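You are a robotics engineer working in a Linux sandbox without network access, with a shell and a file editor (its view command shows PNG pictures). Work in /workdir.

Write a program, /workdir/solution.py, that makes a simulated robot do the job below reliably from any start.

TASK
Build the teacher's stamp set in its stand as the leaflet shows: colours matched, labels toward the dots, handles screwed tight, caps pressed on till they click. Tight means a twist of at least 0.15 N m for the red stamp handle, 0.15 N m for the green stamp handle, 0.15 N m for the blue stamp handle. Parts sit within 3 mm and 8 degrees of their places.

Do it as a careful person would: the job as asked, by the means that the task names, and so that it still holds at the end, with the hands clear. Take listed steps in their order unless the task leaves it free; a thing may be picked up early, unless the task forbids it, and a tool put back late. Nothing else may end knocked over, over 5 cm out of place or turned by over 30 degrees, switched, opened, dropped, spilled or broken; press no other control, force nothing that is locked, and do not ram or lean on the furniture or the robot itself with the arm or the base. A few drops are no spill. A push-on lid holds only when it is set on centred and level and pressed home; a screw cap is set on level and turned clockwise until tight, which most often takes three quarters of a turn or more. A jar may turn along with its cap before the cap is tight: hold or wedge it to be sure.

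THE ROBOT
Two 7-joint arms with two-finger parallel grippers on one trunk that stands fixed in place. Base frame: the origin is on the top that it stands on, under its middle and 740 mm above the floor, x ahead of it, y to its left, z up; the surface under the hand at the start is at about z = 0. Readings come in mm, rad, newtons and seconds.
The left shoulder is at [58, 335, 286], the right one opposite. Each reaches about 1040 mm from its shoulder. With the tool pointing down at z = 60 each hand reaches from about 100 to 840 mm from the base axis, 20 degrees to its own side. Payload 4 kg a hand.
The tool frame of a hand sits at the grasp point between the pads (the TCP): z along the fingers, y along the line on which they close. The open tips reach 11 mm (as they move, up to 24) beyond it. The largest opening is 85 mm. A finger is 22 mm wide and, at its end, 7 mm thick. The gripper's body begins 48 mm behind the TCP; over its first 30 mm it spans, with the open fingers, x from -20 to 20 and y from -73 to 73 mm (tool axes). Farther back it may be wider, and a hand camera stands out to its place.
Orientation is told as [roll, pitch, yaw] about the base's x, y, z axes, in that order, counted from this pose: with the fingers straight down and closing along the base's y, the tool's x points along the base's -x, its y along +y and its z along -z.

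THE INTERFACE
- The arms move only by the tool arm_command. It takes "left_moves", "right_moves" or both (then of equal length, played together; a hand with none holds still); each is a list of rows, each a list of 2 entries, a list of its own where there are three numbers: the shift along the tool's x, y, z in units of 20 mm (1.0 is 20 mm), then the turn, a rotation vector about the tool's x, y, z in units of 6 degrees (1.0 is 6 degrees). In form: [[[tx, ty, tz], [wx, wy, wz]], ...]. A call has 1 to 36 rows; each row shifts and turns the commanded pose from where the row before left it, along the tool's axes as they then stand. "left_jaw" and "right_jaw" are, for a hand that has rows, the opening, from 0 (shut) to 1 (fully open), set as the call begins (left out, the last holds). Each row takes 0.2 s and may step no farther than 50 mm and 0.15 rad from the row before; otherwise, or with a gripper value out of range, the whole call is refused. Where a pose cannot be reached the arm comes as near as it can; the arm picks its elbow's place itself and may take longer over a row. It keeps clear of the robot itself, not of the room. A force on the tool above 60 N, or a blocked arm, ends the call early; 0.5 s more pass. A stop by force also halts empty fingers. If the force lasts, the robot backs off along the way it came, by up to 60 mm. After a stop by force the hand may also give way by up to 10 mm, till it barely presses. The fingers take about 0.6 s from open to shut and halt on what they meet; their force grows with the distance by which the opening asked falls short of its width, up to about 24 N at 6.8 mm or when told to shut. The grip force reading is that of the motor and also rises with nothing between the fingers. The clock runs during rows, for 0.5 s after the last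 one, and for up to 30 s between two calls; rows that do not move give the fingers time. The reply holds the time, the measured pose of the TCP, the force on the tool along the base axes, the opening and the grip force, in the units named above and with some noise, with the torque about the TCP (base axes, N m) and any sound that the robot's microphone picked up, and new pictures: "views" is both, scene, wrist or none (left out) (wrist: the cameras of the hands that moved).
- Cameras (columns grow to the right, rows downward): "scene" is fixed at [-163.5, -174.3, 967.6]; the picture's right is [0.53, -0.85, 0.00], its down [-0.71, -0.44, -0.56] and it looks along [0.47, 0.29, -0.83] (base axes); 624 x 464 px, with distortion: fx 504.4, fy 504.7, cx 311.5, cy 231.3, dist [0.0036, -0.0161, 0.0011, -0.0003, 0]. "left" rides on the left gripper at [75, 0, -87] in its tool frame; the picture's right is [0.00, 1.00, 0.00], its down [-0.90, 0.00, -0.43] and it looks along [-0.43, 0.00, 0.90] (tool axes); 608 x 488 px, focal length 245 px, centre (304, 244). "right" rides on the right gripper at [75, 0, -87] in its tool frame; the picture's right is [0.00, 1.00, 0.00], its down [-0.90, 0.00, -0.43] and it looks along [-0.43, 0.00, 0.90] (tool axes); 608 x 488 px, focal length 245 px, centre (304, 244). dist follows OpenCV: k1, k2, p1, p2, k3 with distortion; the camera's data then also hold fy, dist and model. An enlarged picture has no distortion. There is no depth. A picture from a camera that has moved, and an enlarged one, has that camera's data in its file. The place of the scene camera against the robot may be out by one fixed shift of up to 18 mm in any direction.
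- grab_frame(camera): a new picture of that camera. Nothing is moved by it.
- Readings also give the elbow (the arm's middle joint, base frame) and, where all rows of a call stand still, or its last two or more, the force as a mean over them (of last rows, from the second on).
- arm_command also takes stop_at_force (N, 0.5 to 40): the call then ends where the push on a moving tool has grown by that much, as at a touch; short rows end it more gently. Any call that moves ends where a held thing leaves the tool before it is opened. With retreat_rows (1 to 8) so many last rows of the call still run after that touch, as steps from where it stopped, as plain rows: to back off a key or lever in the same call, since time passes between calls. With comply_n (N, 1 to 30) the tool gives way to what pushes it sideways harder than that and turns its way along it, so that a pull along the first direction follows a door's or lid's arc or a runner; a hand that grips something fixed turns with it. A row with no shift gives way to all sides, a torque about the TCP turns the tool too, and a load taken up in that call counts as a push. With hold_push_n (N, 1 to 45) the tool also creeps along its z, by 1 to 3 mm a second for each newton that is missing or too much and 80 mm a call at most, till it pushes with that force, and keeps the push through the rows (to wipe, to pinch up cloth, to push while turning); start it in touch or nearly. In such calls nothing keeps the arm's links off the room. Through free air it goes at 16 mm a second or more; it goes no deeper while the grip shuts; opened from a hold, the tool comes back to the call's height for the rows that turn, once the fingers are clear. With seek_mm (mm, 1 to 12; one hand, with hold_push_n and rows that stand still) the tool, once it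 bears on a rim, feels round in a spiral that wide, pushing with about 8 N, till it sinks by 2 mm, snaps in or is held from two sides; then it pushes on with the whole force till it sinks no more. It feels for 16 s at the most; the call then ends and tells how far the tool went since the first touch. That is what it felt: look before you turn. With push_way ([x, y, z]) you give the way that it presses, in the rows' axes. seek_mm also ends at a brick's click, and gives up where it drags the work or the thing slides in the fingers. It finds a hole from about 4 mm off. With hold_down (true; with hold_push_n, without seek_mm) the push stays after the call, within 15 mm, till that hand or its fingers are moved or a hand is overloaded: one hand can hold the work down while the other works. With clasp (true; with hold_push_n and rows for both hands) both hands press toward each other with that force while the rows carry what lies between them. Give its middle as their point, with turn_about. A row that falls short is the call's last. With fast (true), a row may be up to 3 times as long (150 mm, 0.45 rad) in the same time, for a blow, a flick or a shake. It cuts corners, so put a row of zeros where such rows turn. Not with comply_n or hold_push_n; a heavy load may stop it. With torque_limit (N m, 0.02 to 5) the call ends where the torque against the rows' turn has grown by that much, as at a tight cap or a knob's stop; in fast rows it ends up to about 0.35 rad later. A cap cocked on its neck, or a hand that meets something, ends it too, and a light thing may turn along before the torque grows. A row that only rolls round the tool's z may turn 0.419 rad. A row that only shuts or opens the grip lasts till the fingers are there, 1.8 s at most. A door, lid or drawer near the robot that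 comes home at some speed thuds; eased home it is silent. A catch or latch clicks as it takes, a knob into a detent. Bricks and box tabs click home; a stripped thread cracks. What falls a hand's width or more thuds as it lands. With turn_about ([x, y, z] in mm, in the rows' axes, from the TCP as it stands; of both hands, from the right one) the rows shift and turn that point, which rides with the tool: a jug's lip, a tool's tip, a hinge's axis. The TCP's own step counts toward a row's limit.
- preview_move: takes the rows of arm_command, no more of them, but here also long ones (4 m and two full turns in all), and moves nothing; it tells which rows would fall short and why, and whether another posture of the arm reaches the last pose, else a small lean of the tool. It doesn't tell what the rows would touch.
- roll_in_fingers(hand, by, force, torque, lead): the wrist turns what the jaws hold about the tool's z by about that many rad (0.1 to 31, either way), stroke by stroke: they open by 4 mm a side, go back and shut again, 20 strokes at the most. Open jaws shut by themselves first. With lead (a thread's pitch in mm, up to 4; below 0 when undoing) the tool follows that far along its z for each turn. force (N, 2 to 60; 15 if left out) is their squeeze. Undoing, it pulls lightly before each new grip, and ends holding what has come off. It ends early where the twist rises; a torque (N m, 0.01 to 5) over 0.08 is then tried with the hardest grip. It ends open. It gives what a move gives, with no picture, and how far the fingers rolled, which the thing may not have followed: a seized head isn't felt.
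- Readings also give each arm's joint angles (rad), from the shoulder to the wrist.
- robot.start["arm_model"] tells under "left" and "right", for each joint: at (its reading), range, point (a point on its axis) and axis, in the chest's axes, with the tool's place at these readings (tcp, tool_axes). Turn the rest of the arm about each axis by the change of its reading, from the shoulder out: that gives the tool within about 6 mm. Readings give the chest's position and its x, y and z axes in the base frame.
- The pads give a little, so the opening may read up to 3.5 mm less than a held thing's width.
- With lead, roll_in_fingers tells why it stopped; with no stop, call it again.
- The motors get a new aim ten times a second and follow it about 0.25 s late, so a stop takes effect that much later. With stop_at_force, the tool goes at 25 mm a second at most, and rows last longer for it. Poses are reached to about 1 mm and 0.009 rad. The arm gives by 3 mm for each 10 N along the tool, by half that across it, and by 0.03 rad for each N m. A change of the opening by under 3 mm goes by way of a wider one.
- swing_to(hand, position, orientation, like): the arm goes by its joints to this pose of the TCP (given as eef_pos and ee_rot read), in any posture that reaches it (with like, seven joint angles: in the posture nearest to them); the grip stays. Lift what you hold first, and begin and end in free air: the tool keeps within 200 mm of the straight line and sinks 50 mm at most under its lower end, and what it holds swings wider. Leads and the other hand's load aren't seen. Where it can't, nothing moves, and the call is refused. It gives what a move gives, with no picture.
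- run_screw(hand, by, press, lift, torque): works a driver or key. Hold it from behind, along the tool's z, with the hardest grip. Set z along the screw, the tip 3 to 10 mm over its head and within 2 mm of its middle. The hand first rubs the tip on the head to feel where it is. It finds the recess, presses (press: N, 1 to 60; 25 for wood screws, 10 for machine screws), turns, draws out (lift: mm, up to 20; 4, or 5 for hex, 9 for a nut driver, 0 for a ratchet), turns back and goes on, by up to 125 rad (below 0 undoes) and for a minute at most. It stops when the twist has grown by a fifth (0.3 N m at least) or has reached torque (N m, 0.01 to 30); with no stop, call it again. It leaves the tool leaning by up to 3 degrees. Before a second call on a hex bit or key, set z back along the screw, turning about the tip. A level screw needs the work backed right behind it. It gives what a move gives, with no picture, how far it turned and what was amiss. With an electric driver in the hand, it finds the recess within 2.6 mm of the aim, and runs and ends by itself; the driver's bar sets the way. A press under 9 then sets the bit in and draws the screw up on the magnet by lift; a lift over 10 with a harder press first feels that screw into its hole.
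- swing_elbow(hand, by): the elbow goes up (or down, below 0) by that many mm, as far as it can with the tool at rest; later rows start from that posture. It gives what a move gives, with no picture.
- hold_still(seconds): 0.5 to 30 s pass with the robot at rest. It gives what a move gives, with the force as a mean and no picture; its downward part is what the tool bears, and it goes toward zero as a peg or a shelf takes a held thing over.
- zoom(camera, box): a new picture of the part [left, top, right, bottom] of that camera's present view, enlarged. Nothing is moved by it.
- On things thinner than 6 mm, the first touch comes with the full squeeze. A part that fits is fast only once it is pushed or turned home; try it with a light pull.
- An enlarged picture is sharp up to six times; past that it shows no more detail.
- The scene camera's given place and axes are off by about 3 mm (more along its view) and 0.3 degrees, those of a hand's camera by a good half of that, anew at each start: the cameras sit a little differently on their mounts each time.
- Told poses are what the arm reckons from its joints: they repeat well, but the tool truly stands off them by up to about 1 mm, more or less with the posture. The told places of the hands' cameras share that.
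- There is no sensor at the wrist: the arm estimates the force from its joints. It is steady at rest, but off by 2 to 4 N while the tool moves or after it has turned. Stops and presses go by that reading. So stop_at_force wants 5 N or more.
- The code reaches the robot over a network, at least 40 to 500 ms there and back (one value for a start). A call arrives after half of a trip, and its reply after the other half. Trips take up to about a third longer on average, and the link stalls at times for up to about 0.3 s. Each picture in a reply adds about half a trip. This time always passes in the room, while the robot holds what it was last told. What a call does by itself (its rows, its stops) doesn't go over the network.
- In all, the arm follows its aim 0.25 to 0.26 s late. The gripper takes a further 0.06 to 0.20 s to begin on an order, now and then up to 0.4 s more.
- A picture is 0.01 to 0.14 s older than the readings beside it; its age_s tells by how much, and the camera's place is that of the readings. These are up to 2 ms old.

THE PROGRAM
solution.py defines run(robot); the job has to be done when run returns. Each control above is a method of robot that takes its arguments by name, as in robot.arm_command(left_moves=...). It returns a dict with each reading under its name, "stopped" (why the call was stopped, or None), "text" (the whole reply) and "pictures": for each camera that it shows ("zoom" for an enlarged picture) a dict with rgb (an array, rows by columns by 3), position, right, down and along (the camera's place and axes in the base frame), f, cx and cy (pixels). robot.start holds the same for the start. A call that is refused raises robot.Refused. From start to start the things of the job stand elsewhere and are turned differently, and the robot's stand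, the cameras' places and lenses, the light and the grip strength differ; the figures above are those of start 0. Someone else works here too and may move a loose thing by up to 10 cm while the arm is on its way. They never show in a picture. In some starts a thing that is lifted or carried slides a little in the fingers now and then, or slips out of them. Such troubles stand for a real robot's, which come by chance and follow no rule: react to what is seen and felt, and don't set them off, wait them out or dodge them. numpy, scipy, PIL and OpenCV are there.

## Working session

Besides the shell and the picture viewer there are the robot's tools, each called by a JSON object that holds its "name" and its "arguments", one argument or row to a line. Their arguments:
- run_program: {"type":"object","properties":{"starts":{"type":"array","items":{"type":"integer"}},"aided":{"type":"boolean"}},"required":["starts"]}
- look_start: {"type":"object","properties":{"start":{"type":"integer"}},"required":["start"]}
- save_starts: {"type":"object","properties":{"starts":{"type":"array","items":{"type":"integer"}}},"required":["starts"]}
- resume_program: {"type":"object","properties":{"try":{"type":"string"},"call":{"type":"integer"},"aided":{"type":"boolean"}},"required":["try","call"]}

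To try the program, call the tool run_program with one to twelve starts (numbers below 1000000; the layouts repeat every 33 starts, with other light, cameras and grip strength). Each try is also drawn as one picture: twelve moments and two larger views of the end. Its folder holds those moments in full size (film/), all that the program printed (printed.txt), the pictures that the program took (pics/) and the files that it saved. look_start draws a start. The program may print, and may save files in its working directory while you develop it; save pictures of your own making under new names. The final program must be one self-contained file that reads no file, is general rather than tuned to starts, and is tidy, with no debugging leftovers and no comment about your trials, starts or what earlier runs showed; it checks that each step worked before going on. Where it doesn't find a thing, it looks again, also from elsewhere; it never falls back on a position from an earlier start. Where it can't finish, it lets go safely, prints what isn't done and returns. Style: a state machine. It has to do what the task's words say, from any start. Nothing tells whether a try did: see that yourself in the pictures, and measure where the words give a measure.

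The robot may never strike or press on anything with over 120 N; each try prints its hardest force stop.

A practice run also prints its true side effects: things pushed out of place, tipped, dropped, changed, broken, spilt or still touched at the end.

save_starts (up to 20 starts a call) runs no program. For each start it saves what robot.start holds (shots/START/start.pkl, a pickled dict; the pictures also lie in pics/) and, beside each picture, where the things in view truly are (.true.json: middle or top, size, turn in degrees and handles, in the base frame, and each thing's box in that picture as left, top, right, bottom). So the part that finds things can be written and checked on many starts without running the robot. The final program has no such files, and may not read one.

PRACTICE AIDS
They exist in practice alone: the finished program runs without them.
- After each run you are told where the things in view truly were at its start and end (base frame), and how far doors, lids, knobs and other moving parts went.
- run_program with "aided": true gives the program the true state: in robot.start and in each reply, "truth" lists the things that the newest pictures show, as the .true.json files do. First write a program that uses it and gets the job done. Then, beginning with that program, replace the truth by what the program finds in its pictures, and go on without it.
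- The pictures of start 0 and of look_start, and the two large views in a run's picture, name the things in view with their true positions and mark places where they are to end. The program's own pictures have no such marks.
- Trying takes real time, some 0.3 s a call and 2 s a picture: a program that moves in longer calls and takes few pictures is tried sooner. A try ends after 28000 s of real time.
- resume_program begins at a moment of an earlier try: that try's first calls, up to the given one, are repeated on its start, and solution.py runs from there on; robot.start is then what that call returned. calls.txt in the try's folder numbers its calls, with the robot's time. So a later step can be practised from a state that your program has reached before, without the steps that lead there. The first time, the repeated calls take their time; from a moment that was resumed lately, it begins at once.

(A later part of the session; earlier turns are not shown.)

```bash
cd /workdir && ls && wc -l src/*.py dev/*.py && ls runs
```

```text
__pycache__
build.sh
dev
dv.py
ev.py
main.py
maps.py
mont.py
ol.py
pics
runs
shots
solution.py
src
src_v1
start0
tr.py
tr2.py
v
xl.py
   94 src/10_base.py
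   30 src/15_hand.py
  169 src/20_arm.py
  113 src/30_view.py
   42 src/40_stereo.py
   91 src/45_edges.py
   83 src/50_stand.py
  259 src/55_parts.py
  179 src/60_world.py
  271 src/70_plan.py
  452 src/80_job.py
   81 dev/log.py
   22 dev/rec.py
   30 dev/survey.py
 1916 total
003_start5
004_start5
005_start5
006_start5
007_start5
008_start5
009_start0
009_start1
009_start20
009_start30
009_start5
009_start9
010_start0
010_start4
011_start0
011_start1
011_start20
011_start4
011_start5
011_start9
```

```bash
cd /workdir && cat src/10_base.py src/15_hand.py src/20_arm.py
```

```text
"""Builds the teacher's stamp set in its stand: dies, mounts, handles, caps, ink pad.

Lengths are in mm and angles in rad. A pose is a 4 x 4 matrix in the base frame, unless its name says otherwise.
"""
import heapq
import itertools
from collections import Counter
from dataclasses import dataclass, field
from functools import cached_property

import cv2
import numpy as np
from scipy import ndimage
from scipy.spatial import cKDTree
from scipy.spatial.transform import Rotation

UP = np.array([0.0, 0.0, 1.0])
TOOL_DOWN = np.diag([-1.0, 1.0, -1.0])


# ---------------------------------------------------------------------------------------------------- geometry

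def turn(vector):
    """Rotation matrix of a rotation vector."""
    return Rotation.from_rotvec(vector).as_matrix()


def turn_vector(matrix):
    return Rotation.from_matrix(matrix).as_rotvec()


def yawed(angle):
    return turn([0.0, 0.0, angle])


def pose(position=(0.0, 0.0, 0.0), rotation=None):
    out = np.eye(4)
    out[:3, 3] = position
    if rotation is not None:
        out[:3, :3] = rotation
    return out


def inverse(T):
    return pose(-T[:3, :3].T @ T[:3, 3], T[:3, :3].T)


def apply(T, points):
    return np.asarray(points, float) @ T[:3, :3].T + T[:3, 3]


def shifted(T, by):
    return pose(T[:3, 3] + by, T[:3, :3])


def unit(vector):
    return vector / max(np.linalg.norm(vector), 1e-9)


def wrapped(angle):
    return (angle + np.pi) % (2 * np.pi) - np.pi


def swing(start, end):
    """The shortest rotation vector that takes one direction to another."""
    axis = np.cross(start, end)
    if np.linalg.norm(axis) < 1e-6:
        axis = np.cross(start, [0.6, 0.8, 0.1])
    return unit(axis) * np.arccos(np.clip(np.dot(start, end), -1.0, 1.0))


def tilt_of(T):
    return np.arccos(np.clip(T[2, 2], -1.0, 1.0))


def yaw_of(T):
    """The turn about the vertical that is left when the tilt is taken out."""
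    level = turn(swing(T[:3, 2], UP)) @ T[:3, :3]
    return np.arctan2(level[1, 0], level[0, 0])


def gap(A, B):
    """Distance and angle between two poses."""
    return np.linalg.norm(A[:3, 3] - B[:3, 3]), np.linalg.norm(turn_vector(A[:3, :3].T @ B[:3, :3]))


def between(A, B, share):
    spin = turn_vector(A[:3, :3].T @ B[:3, :3])
    return pose(A[:3, 3] + share * (B[:3, 3] - A[:3, 3]), A[:3, :3] @ turn(share * spin))


def lattice(low, high, pitch):
    return np.array(list(itertools.product(*[np.linspace(a, b, 1 + int(np.ceil((b - a) / pitch)))
                                             for a, b in zip(low, high)])))


# ------------------------------------------------------------------------------------------ the shape of a hand

FULL_OPENING = 85.0


def tip_reach(opening):
    """How far the finger tips stand beyond the TCP."""
    return np.sqrt(57.5 ** 2 - (opening / 2 - 5.5) ** 2) - 33.0


def corners(low, high):
    return np.array(list(itertools.product(*zip(low, high))), float)


def finger_boxes(opening):
    """Pads, their supports and knuckles, and the palm, as opposite corners in the tool frame."""
    inner, tip = opening / 2, tip_reach(opening)
    left = [((-11, inner, tip - 38), (11, inner + 7.5, tip)),
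            ((-8, inner, tip - 44), (8, inner + 14, tip - 6)),
            ((-16, inner, tip - 60), (16, inner + 32, tip - 40)),
            ((-19, 10, -95), (19, max(inner, 25.0) + 22, tip - 56))]
    right = [((low[0], -high[1], low[2]), (high[0], -low[1], high[2])) for low, high in left]
    return left + right + [((-20, -42, -95), (20, 42, -46))]


BODY_BOXES = [((-15, -70, -97), (15, 70, -76)), ((-36, -36, -150), (36, 36, -95)), ((30, -14, -120), (100, 14, -81)),
              ((-56, -16, -123), (-30, 16, -87)), ((30, -48, -172), (73, 48, -133))]
LINK_RADIUS = 47.0

# -------------------------------------------------------------------------------------------------------- arms

STILL_ROW = [[0.0, 0.0, 0.0], [0.0, 0.0, 0.0]]
MAX_ROWS = 36


def row_between(A, B):
    step = inverse(A) @ B
    return [(step[:3, 3] / 20.0).tolist(), (np.degrees(turn_vector(step[:3, :3])) / 6.0).tolist()]


def subdivided(start, path, step=45.0, angle=0.14):
    """The poses of a path, with more put in so that no step is too long for a row."""
    out = []
    for goal in path:
        distance, spin = gap(start, goal)
        count = int(max(1, np.ceil(distance / step), np.ceil(spin / angle)))
        out += [between(start, goal, (k + 1) / count) for k in range(count)]
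        start = goal
    return out


class Arm:
    """One arm with its gripper and camera: readings, moves in absolute poses, and a rough model of its reach."""

    def __init__(self, robot, side):
        self.robot, self.side = robot, side
        start = robot.start
        model = start["arm_model"][side]
        chest = pose(start["chest position"], np.array(start["chest axes"]).T)
        joints = apply(chest, model["point"])
        self.shoulder = np.array([joints[0][0], joints[0][1], joints[1][2]])
        self.upper_length = np.linalg.norm(joints[3] - joints[1])
        self.fore_length = np.linalg.norm(joints[5] - joints[3])
        self.hand_length = np.linalg.norm(apply(chest, model["tcp"]) - joints[5])
        self.roll_sign = np.sign(np.dot(model["axis"][6], -np.array(model["tool_axes"][2])))
        self.inward = -np.sign(self.shoulder[1])
        self.heard = []
        self.read(start)
        self.aim = self.pose
        self.camera = Camera(start["pictures"][side], self.pose)

    def read(self, reply):
        side = self.side
        self.pose = pose(reply[side + "_eef_pos"],
                         Rotation.from_euler("xyz", reply[side + "_ee_rot"]).as_matrix() @ TOOL_DOWN)
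        self.opening = reply[side + "_opening"]
        self.joints = np.array(reply[side + "_joint angles"])
        self.stopped = reply["stopped"]
        self.heard += [line for line in reply["text"].splitlines() if line.startswith("heard")]

    def move(self, path=(), opening=None, still=0, step=45.0, **options):
        """Follows poses by straight lines. True if the tool got there and the call was not stopped."""
        poses = subdivided(self.aim, path, step) + [None] * still
        while poses:
            batch, poses = poses[:MAX_ROWS], poses[MAX_ROWS:]
            rows = []
            for goal in batch:
                rows.append(STILL_ROW if goal is None else row_between(self.aim, goal))
                self.aim = self.aim if goal is None else goal
            arguments = dict(options, **{self.side + "_moves": rows})
            if opening is not None:
                arguments[self.side + "_jaw"] = float(np.clip(opening / FULL_OPENING, 0.0, 1.0))
            self.read(self.robot.arm_command(**arguments))
            distance, spin = gap(self.aim, self.pose)
            if self.stopped or distance > 1.8 or spin > 0.015:
                self.aim = self.pose
            if self.stopped or distance > 6.0 or spin > 0.04:
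                return False
        return True

    def set_fingers(self, opening):
        self.move(opening=opening, still=4)

    def roll(self, by, **options):
        """Turns what the fingers hold, stroke by stroke. Gives the angle that they rolled."""
        reply = self.robot.roll_in_fingers(hand=self.side, by=by, **options)
        self.read(reply)
        self.aim = self.pose
        return reply["fingers rolled"]

    def in_reach(self, path):
        """Asks the robot whether it can follow the poses from where it stands."""
        poses = [self.aim] + path[::-1][::1 + len(path) // MAX_ROWS][::-1]
        rows = [row_between(A, B) for A, B in zip(poses, poses[1:])]
        try:
            return "fall short" not in self.robot.preview_move(**{self.side + "_moves": rows})["text"]
        except self.robot.Refused:
            return False

    def wrist_of(self, T):
        return T[:3, 3] - self.hand_length * T[:3, 2]

    def heading(self, T):
        wrist = self.wrist_of(T) - self.shoulder
        return np.arctan2(wrist[1], wrist[0])

    def split(self, T):
        """A tool orientation as lean and twist; at twist 0 the camera stands away from the shoulder."""
        lean = swing(-UP, T[:3, 2])
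        level = turn(-lean) @ T[:3, :3]
        return lean, wrapped(np.arctan2(level[1, 0], level[0, 0]) - self.heading(T))

    def joined(self, position, lean, twist):
        T = pose(position, turn(lean) @ TOOL_DOWN)
        return pose(position, turn(lean) @ yawed(self.heading(T) + np.pi + twist) @ TOOL_DOWN)

    def elbow_of(self, T):
        line = self.wrist_of(T) - self.shoulder
        span = np.linalg.norm(line)
        along = (span ** 2 + self.upper_length ** 2 - self.fore_length ** 2) / (2 * span)
        line = line / span
        return (self.shoulder + along * line
                + np.sqrt(max(self.upper_length ** 2 - along ** 2, 0.0)) * unit(UP - line[2] * line))

    def strain(self, T):
        """0 for an easy pose, growing toward the joints' ends; infinite beyond them."""
        wrist = self.wrist_of(T)
        span = np.linalg.norm(wrist - self.shoulder)
        longest = self.upper_length + self.fore_length
        bend = np.arccos(np.clip(np.dot(unit(wrist - self.elbow_of(T)), T[:3, 2]), -1.0, 1.0))
        twist = abs(self.split(T)[1])
        if not 0.345 * longest < span < 0.985 * longest or bend > 1.95 or twist > 2.65:
            return np.inf
        return (max(0.0, 0.43 - span / longest) * 12 + max(0.0, span / longest - 0.92) * 15
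                + max(0.0, bend - 1.6) * 2 + max(0.0, twist - 1.8))

    def station(self, bearing, radius, height, twist):
        """A pose with the fingers down, at a bearing from the shoulder that counts from ahead toward the other arm."""
        way = np.array([np.cos(bearing), self.inward * np.sin(bearing)])
        return self.joined([*(self.shoulder[:2] + radius * way), height], np.zeros(3), self.inward * twist)

    def present_twist(self):
        """The twist, on the side of the last joint's dead zone where the arm really is."""
        twist = self.split(self.aim)[1]
        if abs(twist) > 2.4 and twist * self.roll_sign * self.joints[6] < -4.0:
            twist -= 2 * np.pi * np.sign(twist)
        return twist

    def sweep(self, start, goal, bow):
        """Poses on a bowed way to a goal that keep the wrist off the shoulder and out of the last joint's dead zone."""
        lean_a, twist_a = self.split(start)[0], self.present_twist()
        lean_b, twist_b = self.split(goal)
        a, b = start[:3, 3], goal[:3, 3]
        spin = abs(twist_b - twist_a + wrapped(self.heading(goal) - self.heading(start)))
        count = int(np.ceil(max((np.linalg.norm(b - a) + 2 * np.linalg.norm(bow)) / 40.0,
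                                np.hypot(spin, np.linalg.norm(lean_b - lean_a)) / 0.13, 1.0)))
        nearest = min([300.0] + [np.linalg.norm((self.wrist_of(T) - self.shoulder)[:2]) for T in (start, goal)])
        poses = []
        for step in np.linspace(0.0, 1.0, count + 1)[1:-1]:
            share = (1 - np.cos(np.pi * step)) / 2 if np.any(bow) else step
            position = a + share * (b - a) + np.sin(np.pi * step) * bow
            lean = lean_a + share * (lean_b - lean_a)
            out = (position + self.hand_length * turn(lean) @ UP - self.shoulder) * [1.0, 1.0, 0.0]
            position = position + unit(out) * max(0.0, nearest - np.linalg.norm(out))
            poses.append(self.joined(position, lean, twist_a + share * (twist_b - twist_a)))
        return poses + [goal]

    def look(self, at=None, reach=0.0):
        """A picture: the whole one, or one enlarged to show so many mm around a point."""
        if at is None:
            return View(self.robot.grab_frame(camera=self.side)["pictures"][self.side], self.camera, self.opening)
        camera = self.camera
        local = apply(inverse(self.pose @ camera.mount), at)
        half = camera.size / 2 * np.clip(2 * camera.f * reach / local[2] / camera.size[1], 1 / 5.9, 0.99)
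        middle = np.clip(camera.size / 2 + camera.f * local[:2] / local[2], half, camera.size - half)
        box = [int(round(value)) for value in (*(middle - half), *(middle + half))]
        return View(self.robot.zoom(camera=self.side, box=box)["pictures"]["zoom"], camera, self.opening)
```

```bash
cd /workdir && cat src/30_view.py src/40_stereo.py src/45_edges.py src/50_stand.py
```

```text
# ---------------------------------------------------------------------------------------------------- pictures

TABLE_TINT = np.array([0.95, 1.0, 0.87])
HUES = {"red": (-14, 11), "green": (100, 155), "blue": (208, 246), "purple": (254, 300), "wood": (13, 31)}


def camera_pose(picture):
    axes = np.stack([picture["right"], picture["down"], picture["along"]], axis=1)
    return pose(picture["position"], Rotation.from_matrix(axes).as_matrix())


def table_colour(rgb):
    """The colour of the table top: the greenest broad surface in the part of a picture above the fingers."""
    small = cv2.resize(rgb[:int(0.57 * len(rgb))].astype(np.float32), None, fx=0.25, fy=0.25,
                       interpolation=cv2.INTER_AREA).reshape(-1, 3) + 2.0
    small = small[small.mean(axis=1) > 0.5 * np.median(small.mean(axis=1))]
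    greenness = np.log(small) @ [-0.6, 1.0, -0.4]
    low, high = np.percentile(greenness, [80, 92])
    return np.median(small[(greenness >= low) & (greenness <= high)], axis=0)


class Camera:
    """What is known about a hand's camera: its place on the tool, the error of that place, its white balance."""

    def __init__(self, picture, tool):
        self.mount = inverse(tool) @ camera_pose(picture)
        self.fix = np.eye(4)
        self.f, self.size = picture["f"], np.array(picture["rgb"].shape[1::-1])
        self.tables = [table_colour(picture["rgb"])]

    def balance(self):
        return (TABLE_TINT / np.median(self.tables, axis=0)).astype(np.float32)


class View:
    """One picture of a hand's camera, whole or enlarged."""

    def __init__(self, picture, camera, opening):
        self.camera, self.opening = camera, opening
        self.rgb, self.told = picture["rgb"], camera_pose(picture)
        self.f, self.centre = picture["f"], np.array([picture["cx"], picture["cy"]]) - 0.5
        self.size = np.array(self.rgb.shape[1::-1])

    @property
    def pose(self):
        return self.told @ self.camera.fix

    @property
    def tool(self):
        return self.told @ inverse(self.camera.mount)

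    def pixels(self, local):
        return self.centre + self.f * local[..., :2] / np.maximum(local[..., 2:], 1.0)

    def project(self, points):
        return self.pixels(apply(inverse(self.pose), points))

    def rays(self, pixels):
        flat = (np.asarray(pixels, float) - self.centre) / self.f
        return np.concatenate([flat, np.ones_like(flat[..., :1])], axis=-1) @ self.pose[:3, :3].T

    def on_level(self, pixels, height):
        """Where the pixels' rays meet a level plane."""
        rays, eye = self.rays(pixels), self.pose[:3, 3]
        return eye + rays * ((height - eye[2]) / np.minimum(rays[..., 2], -0.05))[..., None]

    def level_homography(self, height):
        """Takes (x, y, 1) on a level plane to pixels."""
        T = inverse(self.pose)
        lens = np.array([[self.f, 0, self.centre[0]], [0, self.f, self.centre[1]], [0, 0, 1]])
        return lens @ np.column_stack([T[:3, 0], T[:3, 1], height * T[:3, 2] + T[:3, 3]])

    def lookup(self, image, pixels, outside):
        column, row = np.moveaxis(np.round(pixels).astype(int), -1, 0)
        inside = (column >= 0) & (column < self.size[0]) & (row >= 0) & (row < self.size[1])
        return np.where(inside, image[row * inside, column * inside], outside)

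    def drawn(self, solids, grow=0):
        """A mask of convex solids, each given by points in the base frame."""
        mask = np.zeros(self.rgb.shape[:2], np.uint8)
        for points in solids:
            outline = cv2.convexHull(np.clip(self.project(points), -9000, 9000).astype(np.int32))
            cv2.fillConvexPoly(mask, outline, 1)
            if grow:
                cv2.polylines(mask, [outline], True, 1, 2 * int(grow) + 1)
        return mask > 0

    @cached_property
    def fingers(self):
        boxes = [corners(np.subtract(low, 1.5), np.add(high, 1.5)) for low, high in finger_boxes(self.opening)]
        return self.drawn([apply(self.tool, box) for box in boxes], 2)

    @cached_property
    def colours(self):
        """The picture with the table as a known tint at brightness 1."""
        return (cv2.GaussianBlur(self.rgb.astype(np.float32), (0, 0), 0.7) + 2.0) * self.camera.balance()

    @cached_property
    def masks(self):
        hue, strength, value = np.moveaxis(cv2.cvtColor(self.colours, cv2.COLOR_RGB2HSV), -1, 0)
        hue = (hue + 30) % 360 - 30
        lit = value * strength > 0.07
        masks = {}
        for name, (low, high) in HUES.items():
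            masks["faint " + name] = (hue > low) & (hue < high) & (strength > 0.2) & lit
            masks[name] = masks["faint " + name] & (strength > 0.3)
        smooth = np.log(cv2.GaussianBlur(self.colours, (0, 0), 1.5) / TABLE_TINT.astype(np.float32))
        masks["table"] = ((np.abs(smooth[..., 0] - smooth[..., 1]) < 0.035) & (np.abs(smooth[..., 2] - smooth[..., 1]) < 0.055)
                          & (value > 0.3))
        masks["dark"] = (value < 0.2) | ((value < 0.65) & (smooth[..., 2] - smooth[..., 1] > 0.09)) | masks["purple"]
        return masks


# ------------------------------------------------------------------------------------------------ heights by stereo

def fine_detail(view):
    """The picture's fine structure, free of exposure."""
    level = np.log(cv2.GaussianBlur(view.rgb.astype(np.float32), (0, 0), 0.8) + 12.0)
    return level - cv2.GaussianBlur(level, (0, 0), 3.0)


def edge_points(views, top):
    """Sweeps level planes through pictures taken side by side. Gives the first picture's edges as pixels and points."""
    first, others = views[0], views[1:]
    eye = first.pose[2, 3]
    base = max(np.linalg.norm(view.pose[:3, 3] - first.pose[:3, 3]) for view in others)
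    nearness = np.arange(1.0 / (eye + 25.0) - 12.0 / (first.f * base), 1.0 / (eye - top), 0.8 / (first.f * base))
    details = [fine_detail(view) for view in views]
    slope = np.hypot(cv2.Sobel(details[0], cv2.CV_32F, 1, 0), cv2.Sobel(details[0], cv2.CV_32F, 0, 1)).max(axis=2)
    rows, columns = np.nonzero((slope > max(0.16, 3.0 * np.median(slope))) & ~first.fingers)
    size = tuple(first.size)
    costs = np.zeros((len(nearness), len(rows)), np.float32)
    for view, detail in zip(others, details[1:]):
        detail = np.where(view.fingers[..., None], np.float32(0.0), detail)
        for k, height in enumerate(eye - 1.0 / nearness):
            warp = view.level_homography(height) @ np.linalg.inv(first.level_homography(height))
            moved = cv2.warpPerspective(detail, warp, size, flags=cv2.INTER_LINEAR | cv2.WARP_INVERSE_MAP)
            miss = cv2.transform(cv2.absdiff(moved, details[0]), np.ones((1, 3)))
            costs[k] += cv2.blur(miss, (7, 7))[rows, columns]
    index = np.arange(len(rows))
    best = np.clip(costs.argmin(axis=0), 1, len(nearness) - 2)
    before, least, after = (costs[best + k, index] for k in (-1, 0, 1))
    for k in range(-4, 5):
        costs[np.clip(best + k, 0, len(nearness) - 1), index] = np.inf
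    energy = len(others) * cv2.blur(np.abs(details[0]).sum(axis=2), (7, 7))[rows, columns]
    sure = (least < 0.7 * costs.min(axis=0)) & (least < 0.6 * energy) & (least <= np.minimum(before, after))
    between_planes = best + 0.5 * (before - after) / np.maximum(np.maximum(before, after) - least, 1e-6)
    pixels = np.column_stack([columns, rows])[sure]
    heights = eye - 1.0 / np.interp(between_planes[sure], np.arange(len(nearness)), nearness)
    points = first.on_level(pixels, heights)
    reach = 12.0 * eye / first.f
    company = cKDTree(points).query_ball_point(points, reach / 2, return_length=True)
    return pixels[company >= 8], points[company >= 8]


# ------------------------------------------------------------------------------------------ fitting shapes to edges

def solve(residuals, spread, scale, rounds=8, start=None):
    """Robust least squares. Each unknown is expected within its spread of 0, each residual within the scale."""
    spread = np.asarray(spread, float)
    x = np.zeros(len(spread)) if start is None else start / spread
    for _ in range(rounds):
        miss = residuals(x * spread) / scale
        slopes = np.column_stack([(residuals((x + 1e-3 * unit_step) * spread) / scale - miss) / 1e-3
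                                  for unit_step in np.eye(len(x))])
        weighted = slopes.T / (1.0 + (miss / 2.0) ** 2)
        step = np.linalg.solve(weighted @ slopes + np.eye(len(x)), weighted @ miss + x)
        x = x - step
        if np.abs(slopes @ step).max(initial=0.0) < 0.05:
            break
    return x * spread


def nudged(T, x, middle=np.zeros(3), axes=np.eye(3)):
    """A pose shifted along some axes, and turned about them at a point of its own frame."""
    rotation = turn(axes @ x[3:6]) @ T[:3, :3]
    return pose(apply(T, middle) + axes @ x[:3] - rotation @ middle, rotation)


def normals(steps):
    """Unit vectors at right angles to steps in a picture."""
    return steps @ [[0.0, -1.0], [1.0, 0.0]] / np.maximum(np.linalg.norm(steps, axis=1, keepdims=True), 1e-9)


def summit(curves, near):
    """Where each curve peaks next to an index, between its samples, and how high; the height is 0 where it doesn't."""
    index = np.arange(len(curves))
    peak = near - 1 + curves[index[:, None], near[:, None] + [-1, 0, 1]].argmax(axis=1)
    before, top, after = (curves[index, peak + k] for k in (-1, 0, 1))
    exact = peak + 0.5 * (after - before) / np.maximum(2 * top - before - after, 1e-6)
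    return exact, np.where((top >= before) & (top >= after), top, 0.0)


class Crossings:
    """Short lines of pixels across a shape's edges, and where on them the edges were found."""

    def __init__(self, view, T, spots, outs, width, hidden):
        self.view = view
        per_mm = view.f / max(apply(inverse(view.pose) @ T, spots)[:, 2].mean(), 50.0)
        half = int(width * per_mm) + 3
        self.offsets = np.arange(-half, half + 1)
        self.nearness = np.exp(-0.5 * (self.offsets / (1.2 * width * per_mm)) ** 2)
        lines = view.project(apply(T, spots))[:, None] + self.offsets[:, None] * outs[:, None]
        self.free = ~view.lookup(hidden, lines, True).any(axis=1)
        self.colours = cv2.remap(view.colours, lines.astype(np.float32), None, cv2.INTER_CUBIC)
        self.spots, self.lines, self.outs, self.per_mm = spots, lines, outs, per_mm
        self.found = self.pixels = None

    def settle(self, strength, score, least):
        """Takes the peak of a strength nearest to the best score on each line as the edge."""
        score = (score * self.nearness)[:, 3:-3]
        exact, top = summit(strength, 3 + score.argmax(axis=1))
        self.found = self.free & (top > 0.0) & (score.max(axis=1) > least)
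        self.pixels = self.lines[:, 0] + exact[:, None] * self.outs
        return self

    def misses(self, T):
        """By how many mm the edges lie outside the shape at a pose."""
        offsets = self.pixels - self.view.project(apply(T, self.spots))
        return (offsets * self.outs).sum(axis=1)[self.found] / self.per_mm


def fit_edges(seek, T, middle, spread, widths, axes=np.eye(3), camera=None):
    """Fits a pose, and a camera's error if one is given, to edges sought ever more narrowly.

    Gives the pose and the share of the edges in view that it meets.
    """
    x = np.zeros(6)
    if camera:
        spread = list(spread) + [2.0] * 3 + [0.004] * 3
        x = np.concatenate([x, camera.fix[:3, 3], turn_vector(camera.fix[:3, :3])])

    def residuals(x):
        if camera:
            camera.fix = nudged(np.eye(4), x[6:])
        now = nudged(T, x, middle, axes)
        return np.concatenate([each.misses(now) for each in crossings])

    for width in widths:
        crossings = seek(nudged(T, x, middle, axes), width)
        x = solve(residuals, spread, 0.2 * width, start=x)
        misses = residuals(x)
    sought = sum(max(each.free.sum(), 0.3 * len(each.free)) for each in crossings)
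    return nudged(T, x, middle, axes), np.sum(np.abs(misses) < 0.6 * widths[-1]) / sought


# --------------------------------------------------------------------------------------------- finding the stand

STAND_HALF, STAND_TOP, POCKET_FLOOR = np.array([80.0, 85.0]), 30.0, 22.0
POCKETS = {"red": ((-42.0, 52.0), (22.5, 15.5)), "green": ((42.0, 52.0), (22.5, 15.5)),
           "blue": ((-42.0, -32.0), (22.5, 15.5)), "purple": ((42.0, -40.0), (24.5, 24.5))}
DOTS = {"red": (-42.0, 18.0), "green": (42.0, 18.0), "blue": (-42.0, -66.0)}
DOT_RADIUS = 8.0
DOT_TO_WOOD = {"red": (-0.6, 0.7, 0.3), "green": (0.85, -0.5, -0.2), "blue": (0.65, 0.0, -0.75)}


def stand_edges():
    """Spots on the stand's edges, as rows: x, y, the way out (2), the change of colour on that way (3), is it outer."""
    rows = []

    def rectangle(middle, half, change, outer):
        for axis, side in itertools.product((0, 1), (-1.0, 1.0)):
            out = side * np.eye(2)[axis]
            for along in np.linspace(-1, 1, int(half[1 - axis] / 2)) * (half[1 - axis] - 4.0):
                rows.append([*(middle + out * half[axis] + along * np.eye(2)[1 - axis]), *out, *change, outer])

    rectangle(np.zeros(2), STAND_HALF, (0.1, 0.6, 0.8), 1)
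    for middle, half in POCKETS.values():
        rectangle(np.array(middle), half, (0.75, 0.55, 0.35), 0)
    for colour, middle in DOTS.items():
        for angle in np.linspace(0, 2 * np.pi, 20, endpoint=False):
            out = np.array([np.cos(angle), np.sin(angle)])
            rows.append([*(middle + DOT_RADIUS * out), *out, *DOT_TO_WOOD[colour], 0])
    return np.array(rows)


STAND_EDGES = stand_edges()


def cross_stand(view, stand, width, hidden):
    """Seeks the stand's edges in a picture; of its outer sides, those that face the camera are sought at the foot."""
    spots = np.column_stack([STAND_EDGES[:, :2], np.full(len(STAND_EDGES), STAND_TOP)])
    outs = np.column_stack([STAND_EDGES[:, 2:4], np.zeros(len(spots))])
    eye = apply(inverse(stand), view.pose[:3, 3])
    spots[(STAND_EDGES[:, 7] > 0) & (((eye - spots) * outs).sum(axis=1) > 0), 2] = 0.0
    along = view.project(apply(stand, spots + np.cross(outs, UP))) - view.project(apply(stand, spots))
    crossings = Crossings(view, stand, spots, normals(along), width, hidden)
    shades = (crossings.colours * STAND_EDGES[:, None, 4:7]).sum(axis=2)
    rise = np.gradient(shades, axis=1) / np.maximum(crossings.colours.mean(axis=(1, 2)), 0.02)[:, None]
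    return crossings.settle(rise, rise, 0.04)


def fit_stand(views, stand, covers, widths, give=0.01, camera=None):
    """Fits the stand, whose height may give; covers tells which solids hide it in a picture."""
    hidden = [view.fingers | view.drawn(covers(view, stand), 2) for view in views]
    return fit_edges(lambda T, width: [cross_stand(view, T, width, mask) for view, mask in zip(views, hidden)],
                     stand, np.zeros(3), [30.0, 30.0, give, 1e-5, 1e-5, 0.3], widths, camera=camera)


def guess_stands(views, middle, reach):
    """Matches the stand's wood and dots against the pictures as seen from above. Gives its four likeliest turns."""
    cell, half = 3.0, 48
    steps = np.arange(-int(reach / cell) - half, int(reach / cell) + half + 1) * cell
    ground = np.stack(np.broadcast_arrays(middle[0] + steps, middle[1] + steps[:, None], STAND_TOP), axis=-1)
    layers, seen = np.zeros(ground.shape[:2] + (4,), np.float32), np.full(ground.shape[:2], 1e-3)
    for view in views:
        pixels = view.project(ground)
        free = ~view.lookup(view.fingers, pixels, True)
        dots = np.stack([view.lookup(view.masks[colour], pixels, False) for colour in DOTS], axis=-1)
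        wood = np.where(dots.any(axis=-1), 0.0, 2.0 * view.lookup(view.masks["wood"], pixels, False) - 1.0)
        layers += free[..., None] * np.dstack([wood, dots])
        seen += free
    layers /= seen[..., None].astype(np.float32)
    offsets = np.stack(np.meshgrid(*[np.arange(-half, half + 1) * cell] * 2), axis=-1)
    matches = []
    for yaw in np.arange(72) * np.pi / 36:
        local = offsets @ yawed(yaw)[:2, :2]
        beyond = (np.abs(local) - STAND_HALF).max(axis=-1)
        pattern = [np.where(beyond < 0, 1.0, np.where(beyond < 20, -1.0, 0.0))]
        for dot in DOTS.values():
            apart = np.linalg.norm(local - dot, axis=-1)
            pattern.append(np.where(apart < DOT_RADIUS, 20.0, np.where(apart < 14.0, -5.0, 0.0)))
        match = cv2.matchTemplate(layers, np.dstack(pattern).astype(np.float32), cv2.TM_CCORR)
        _, score, _, (column, row) = cv2.minMaxLoc(match)
        matches.append((score, pose([*ground[row + half, column + half, :2], 0.0], yawed(yaw))))
    best = int(np.argmax([score for score, _ in matches]))
    return [matches[(best + quarter * 18) % 72][1] for quarter in range(4)]
```

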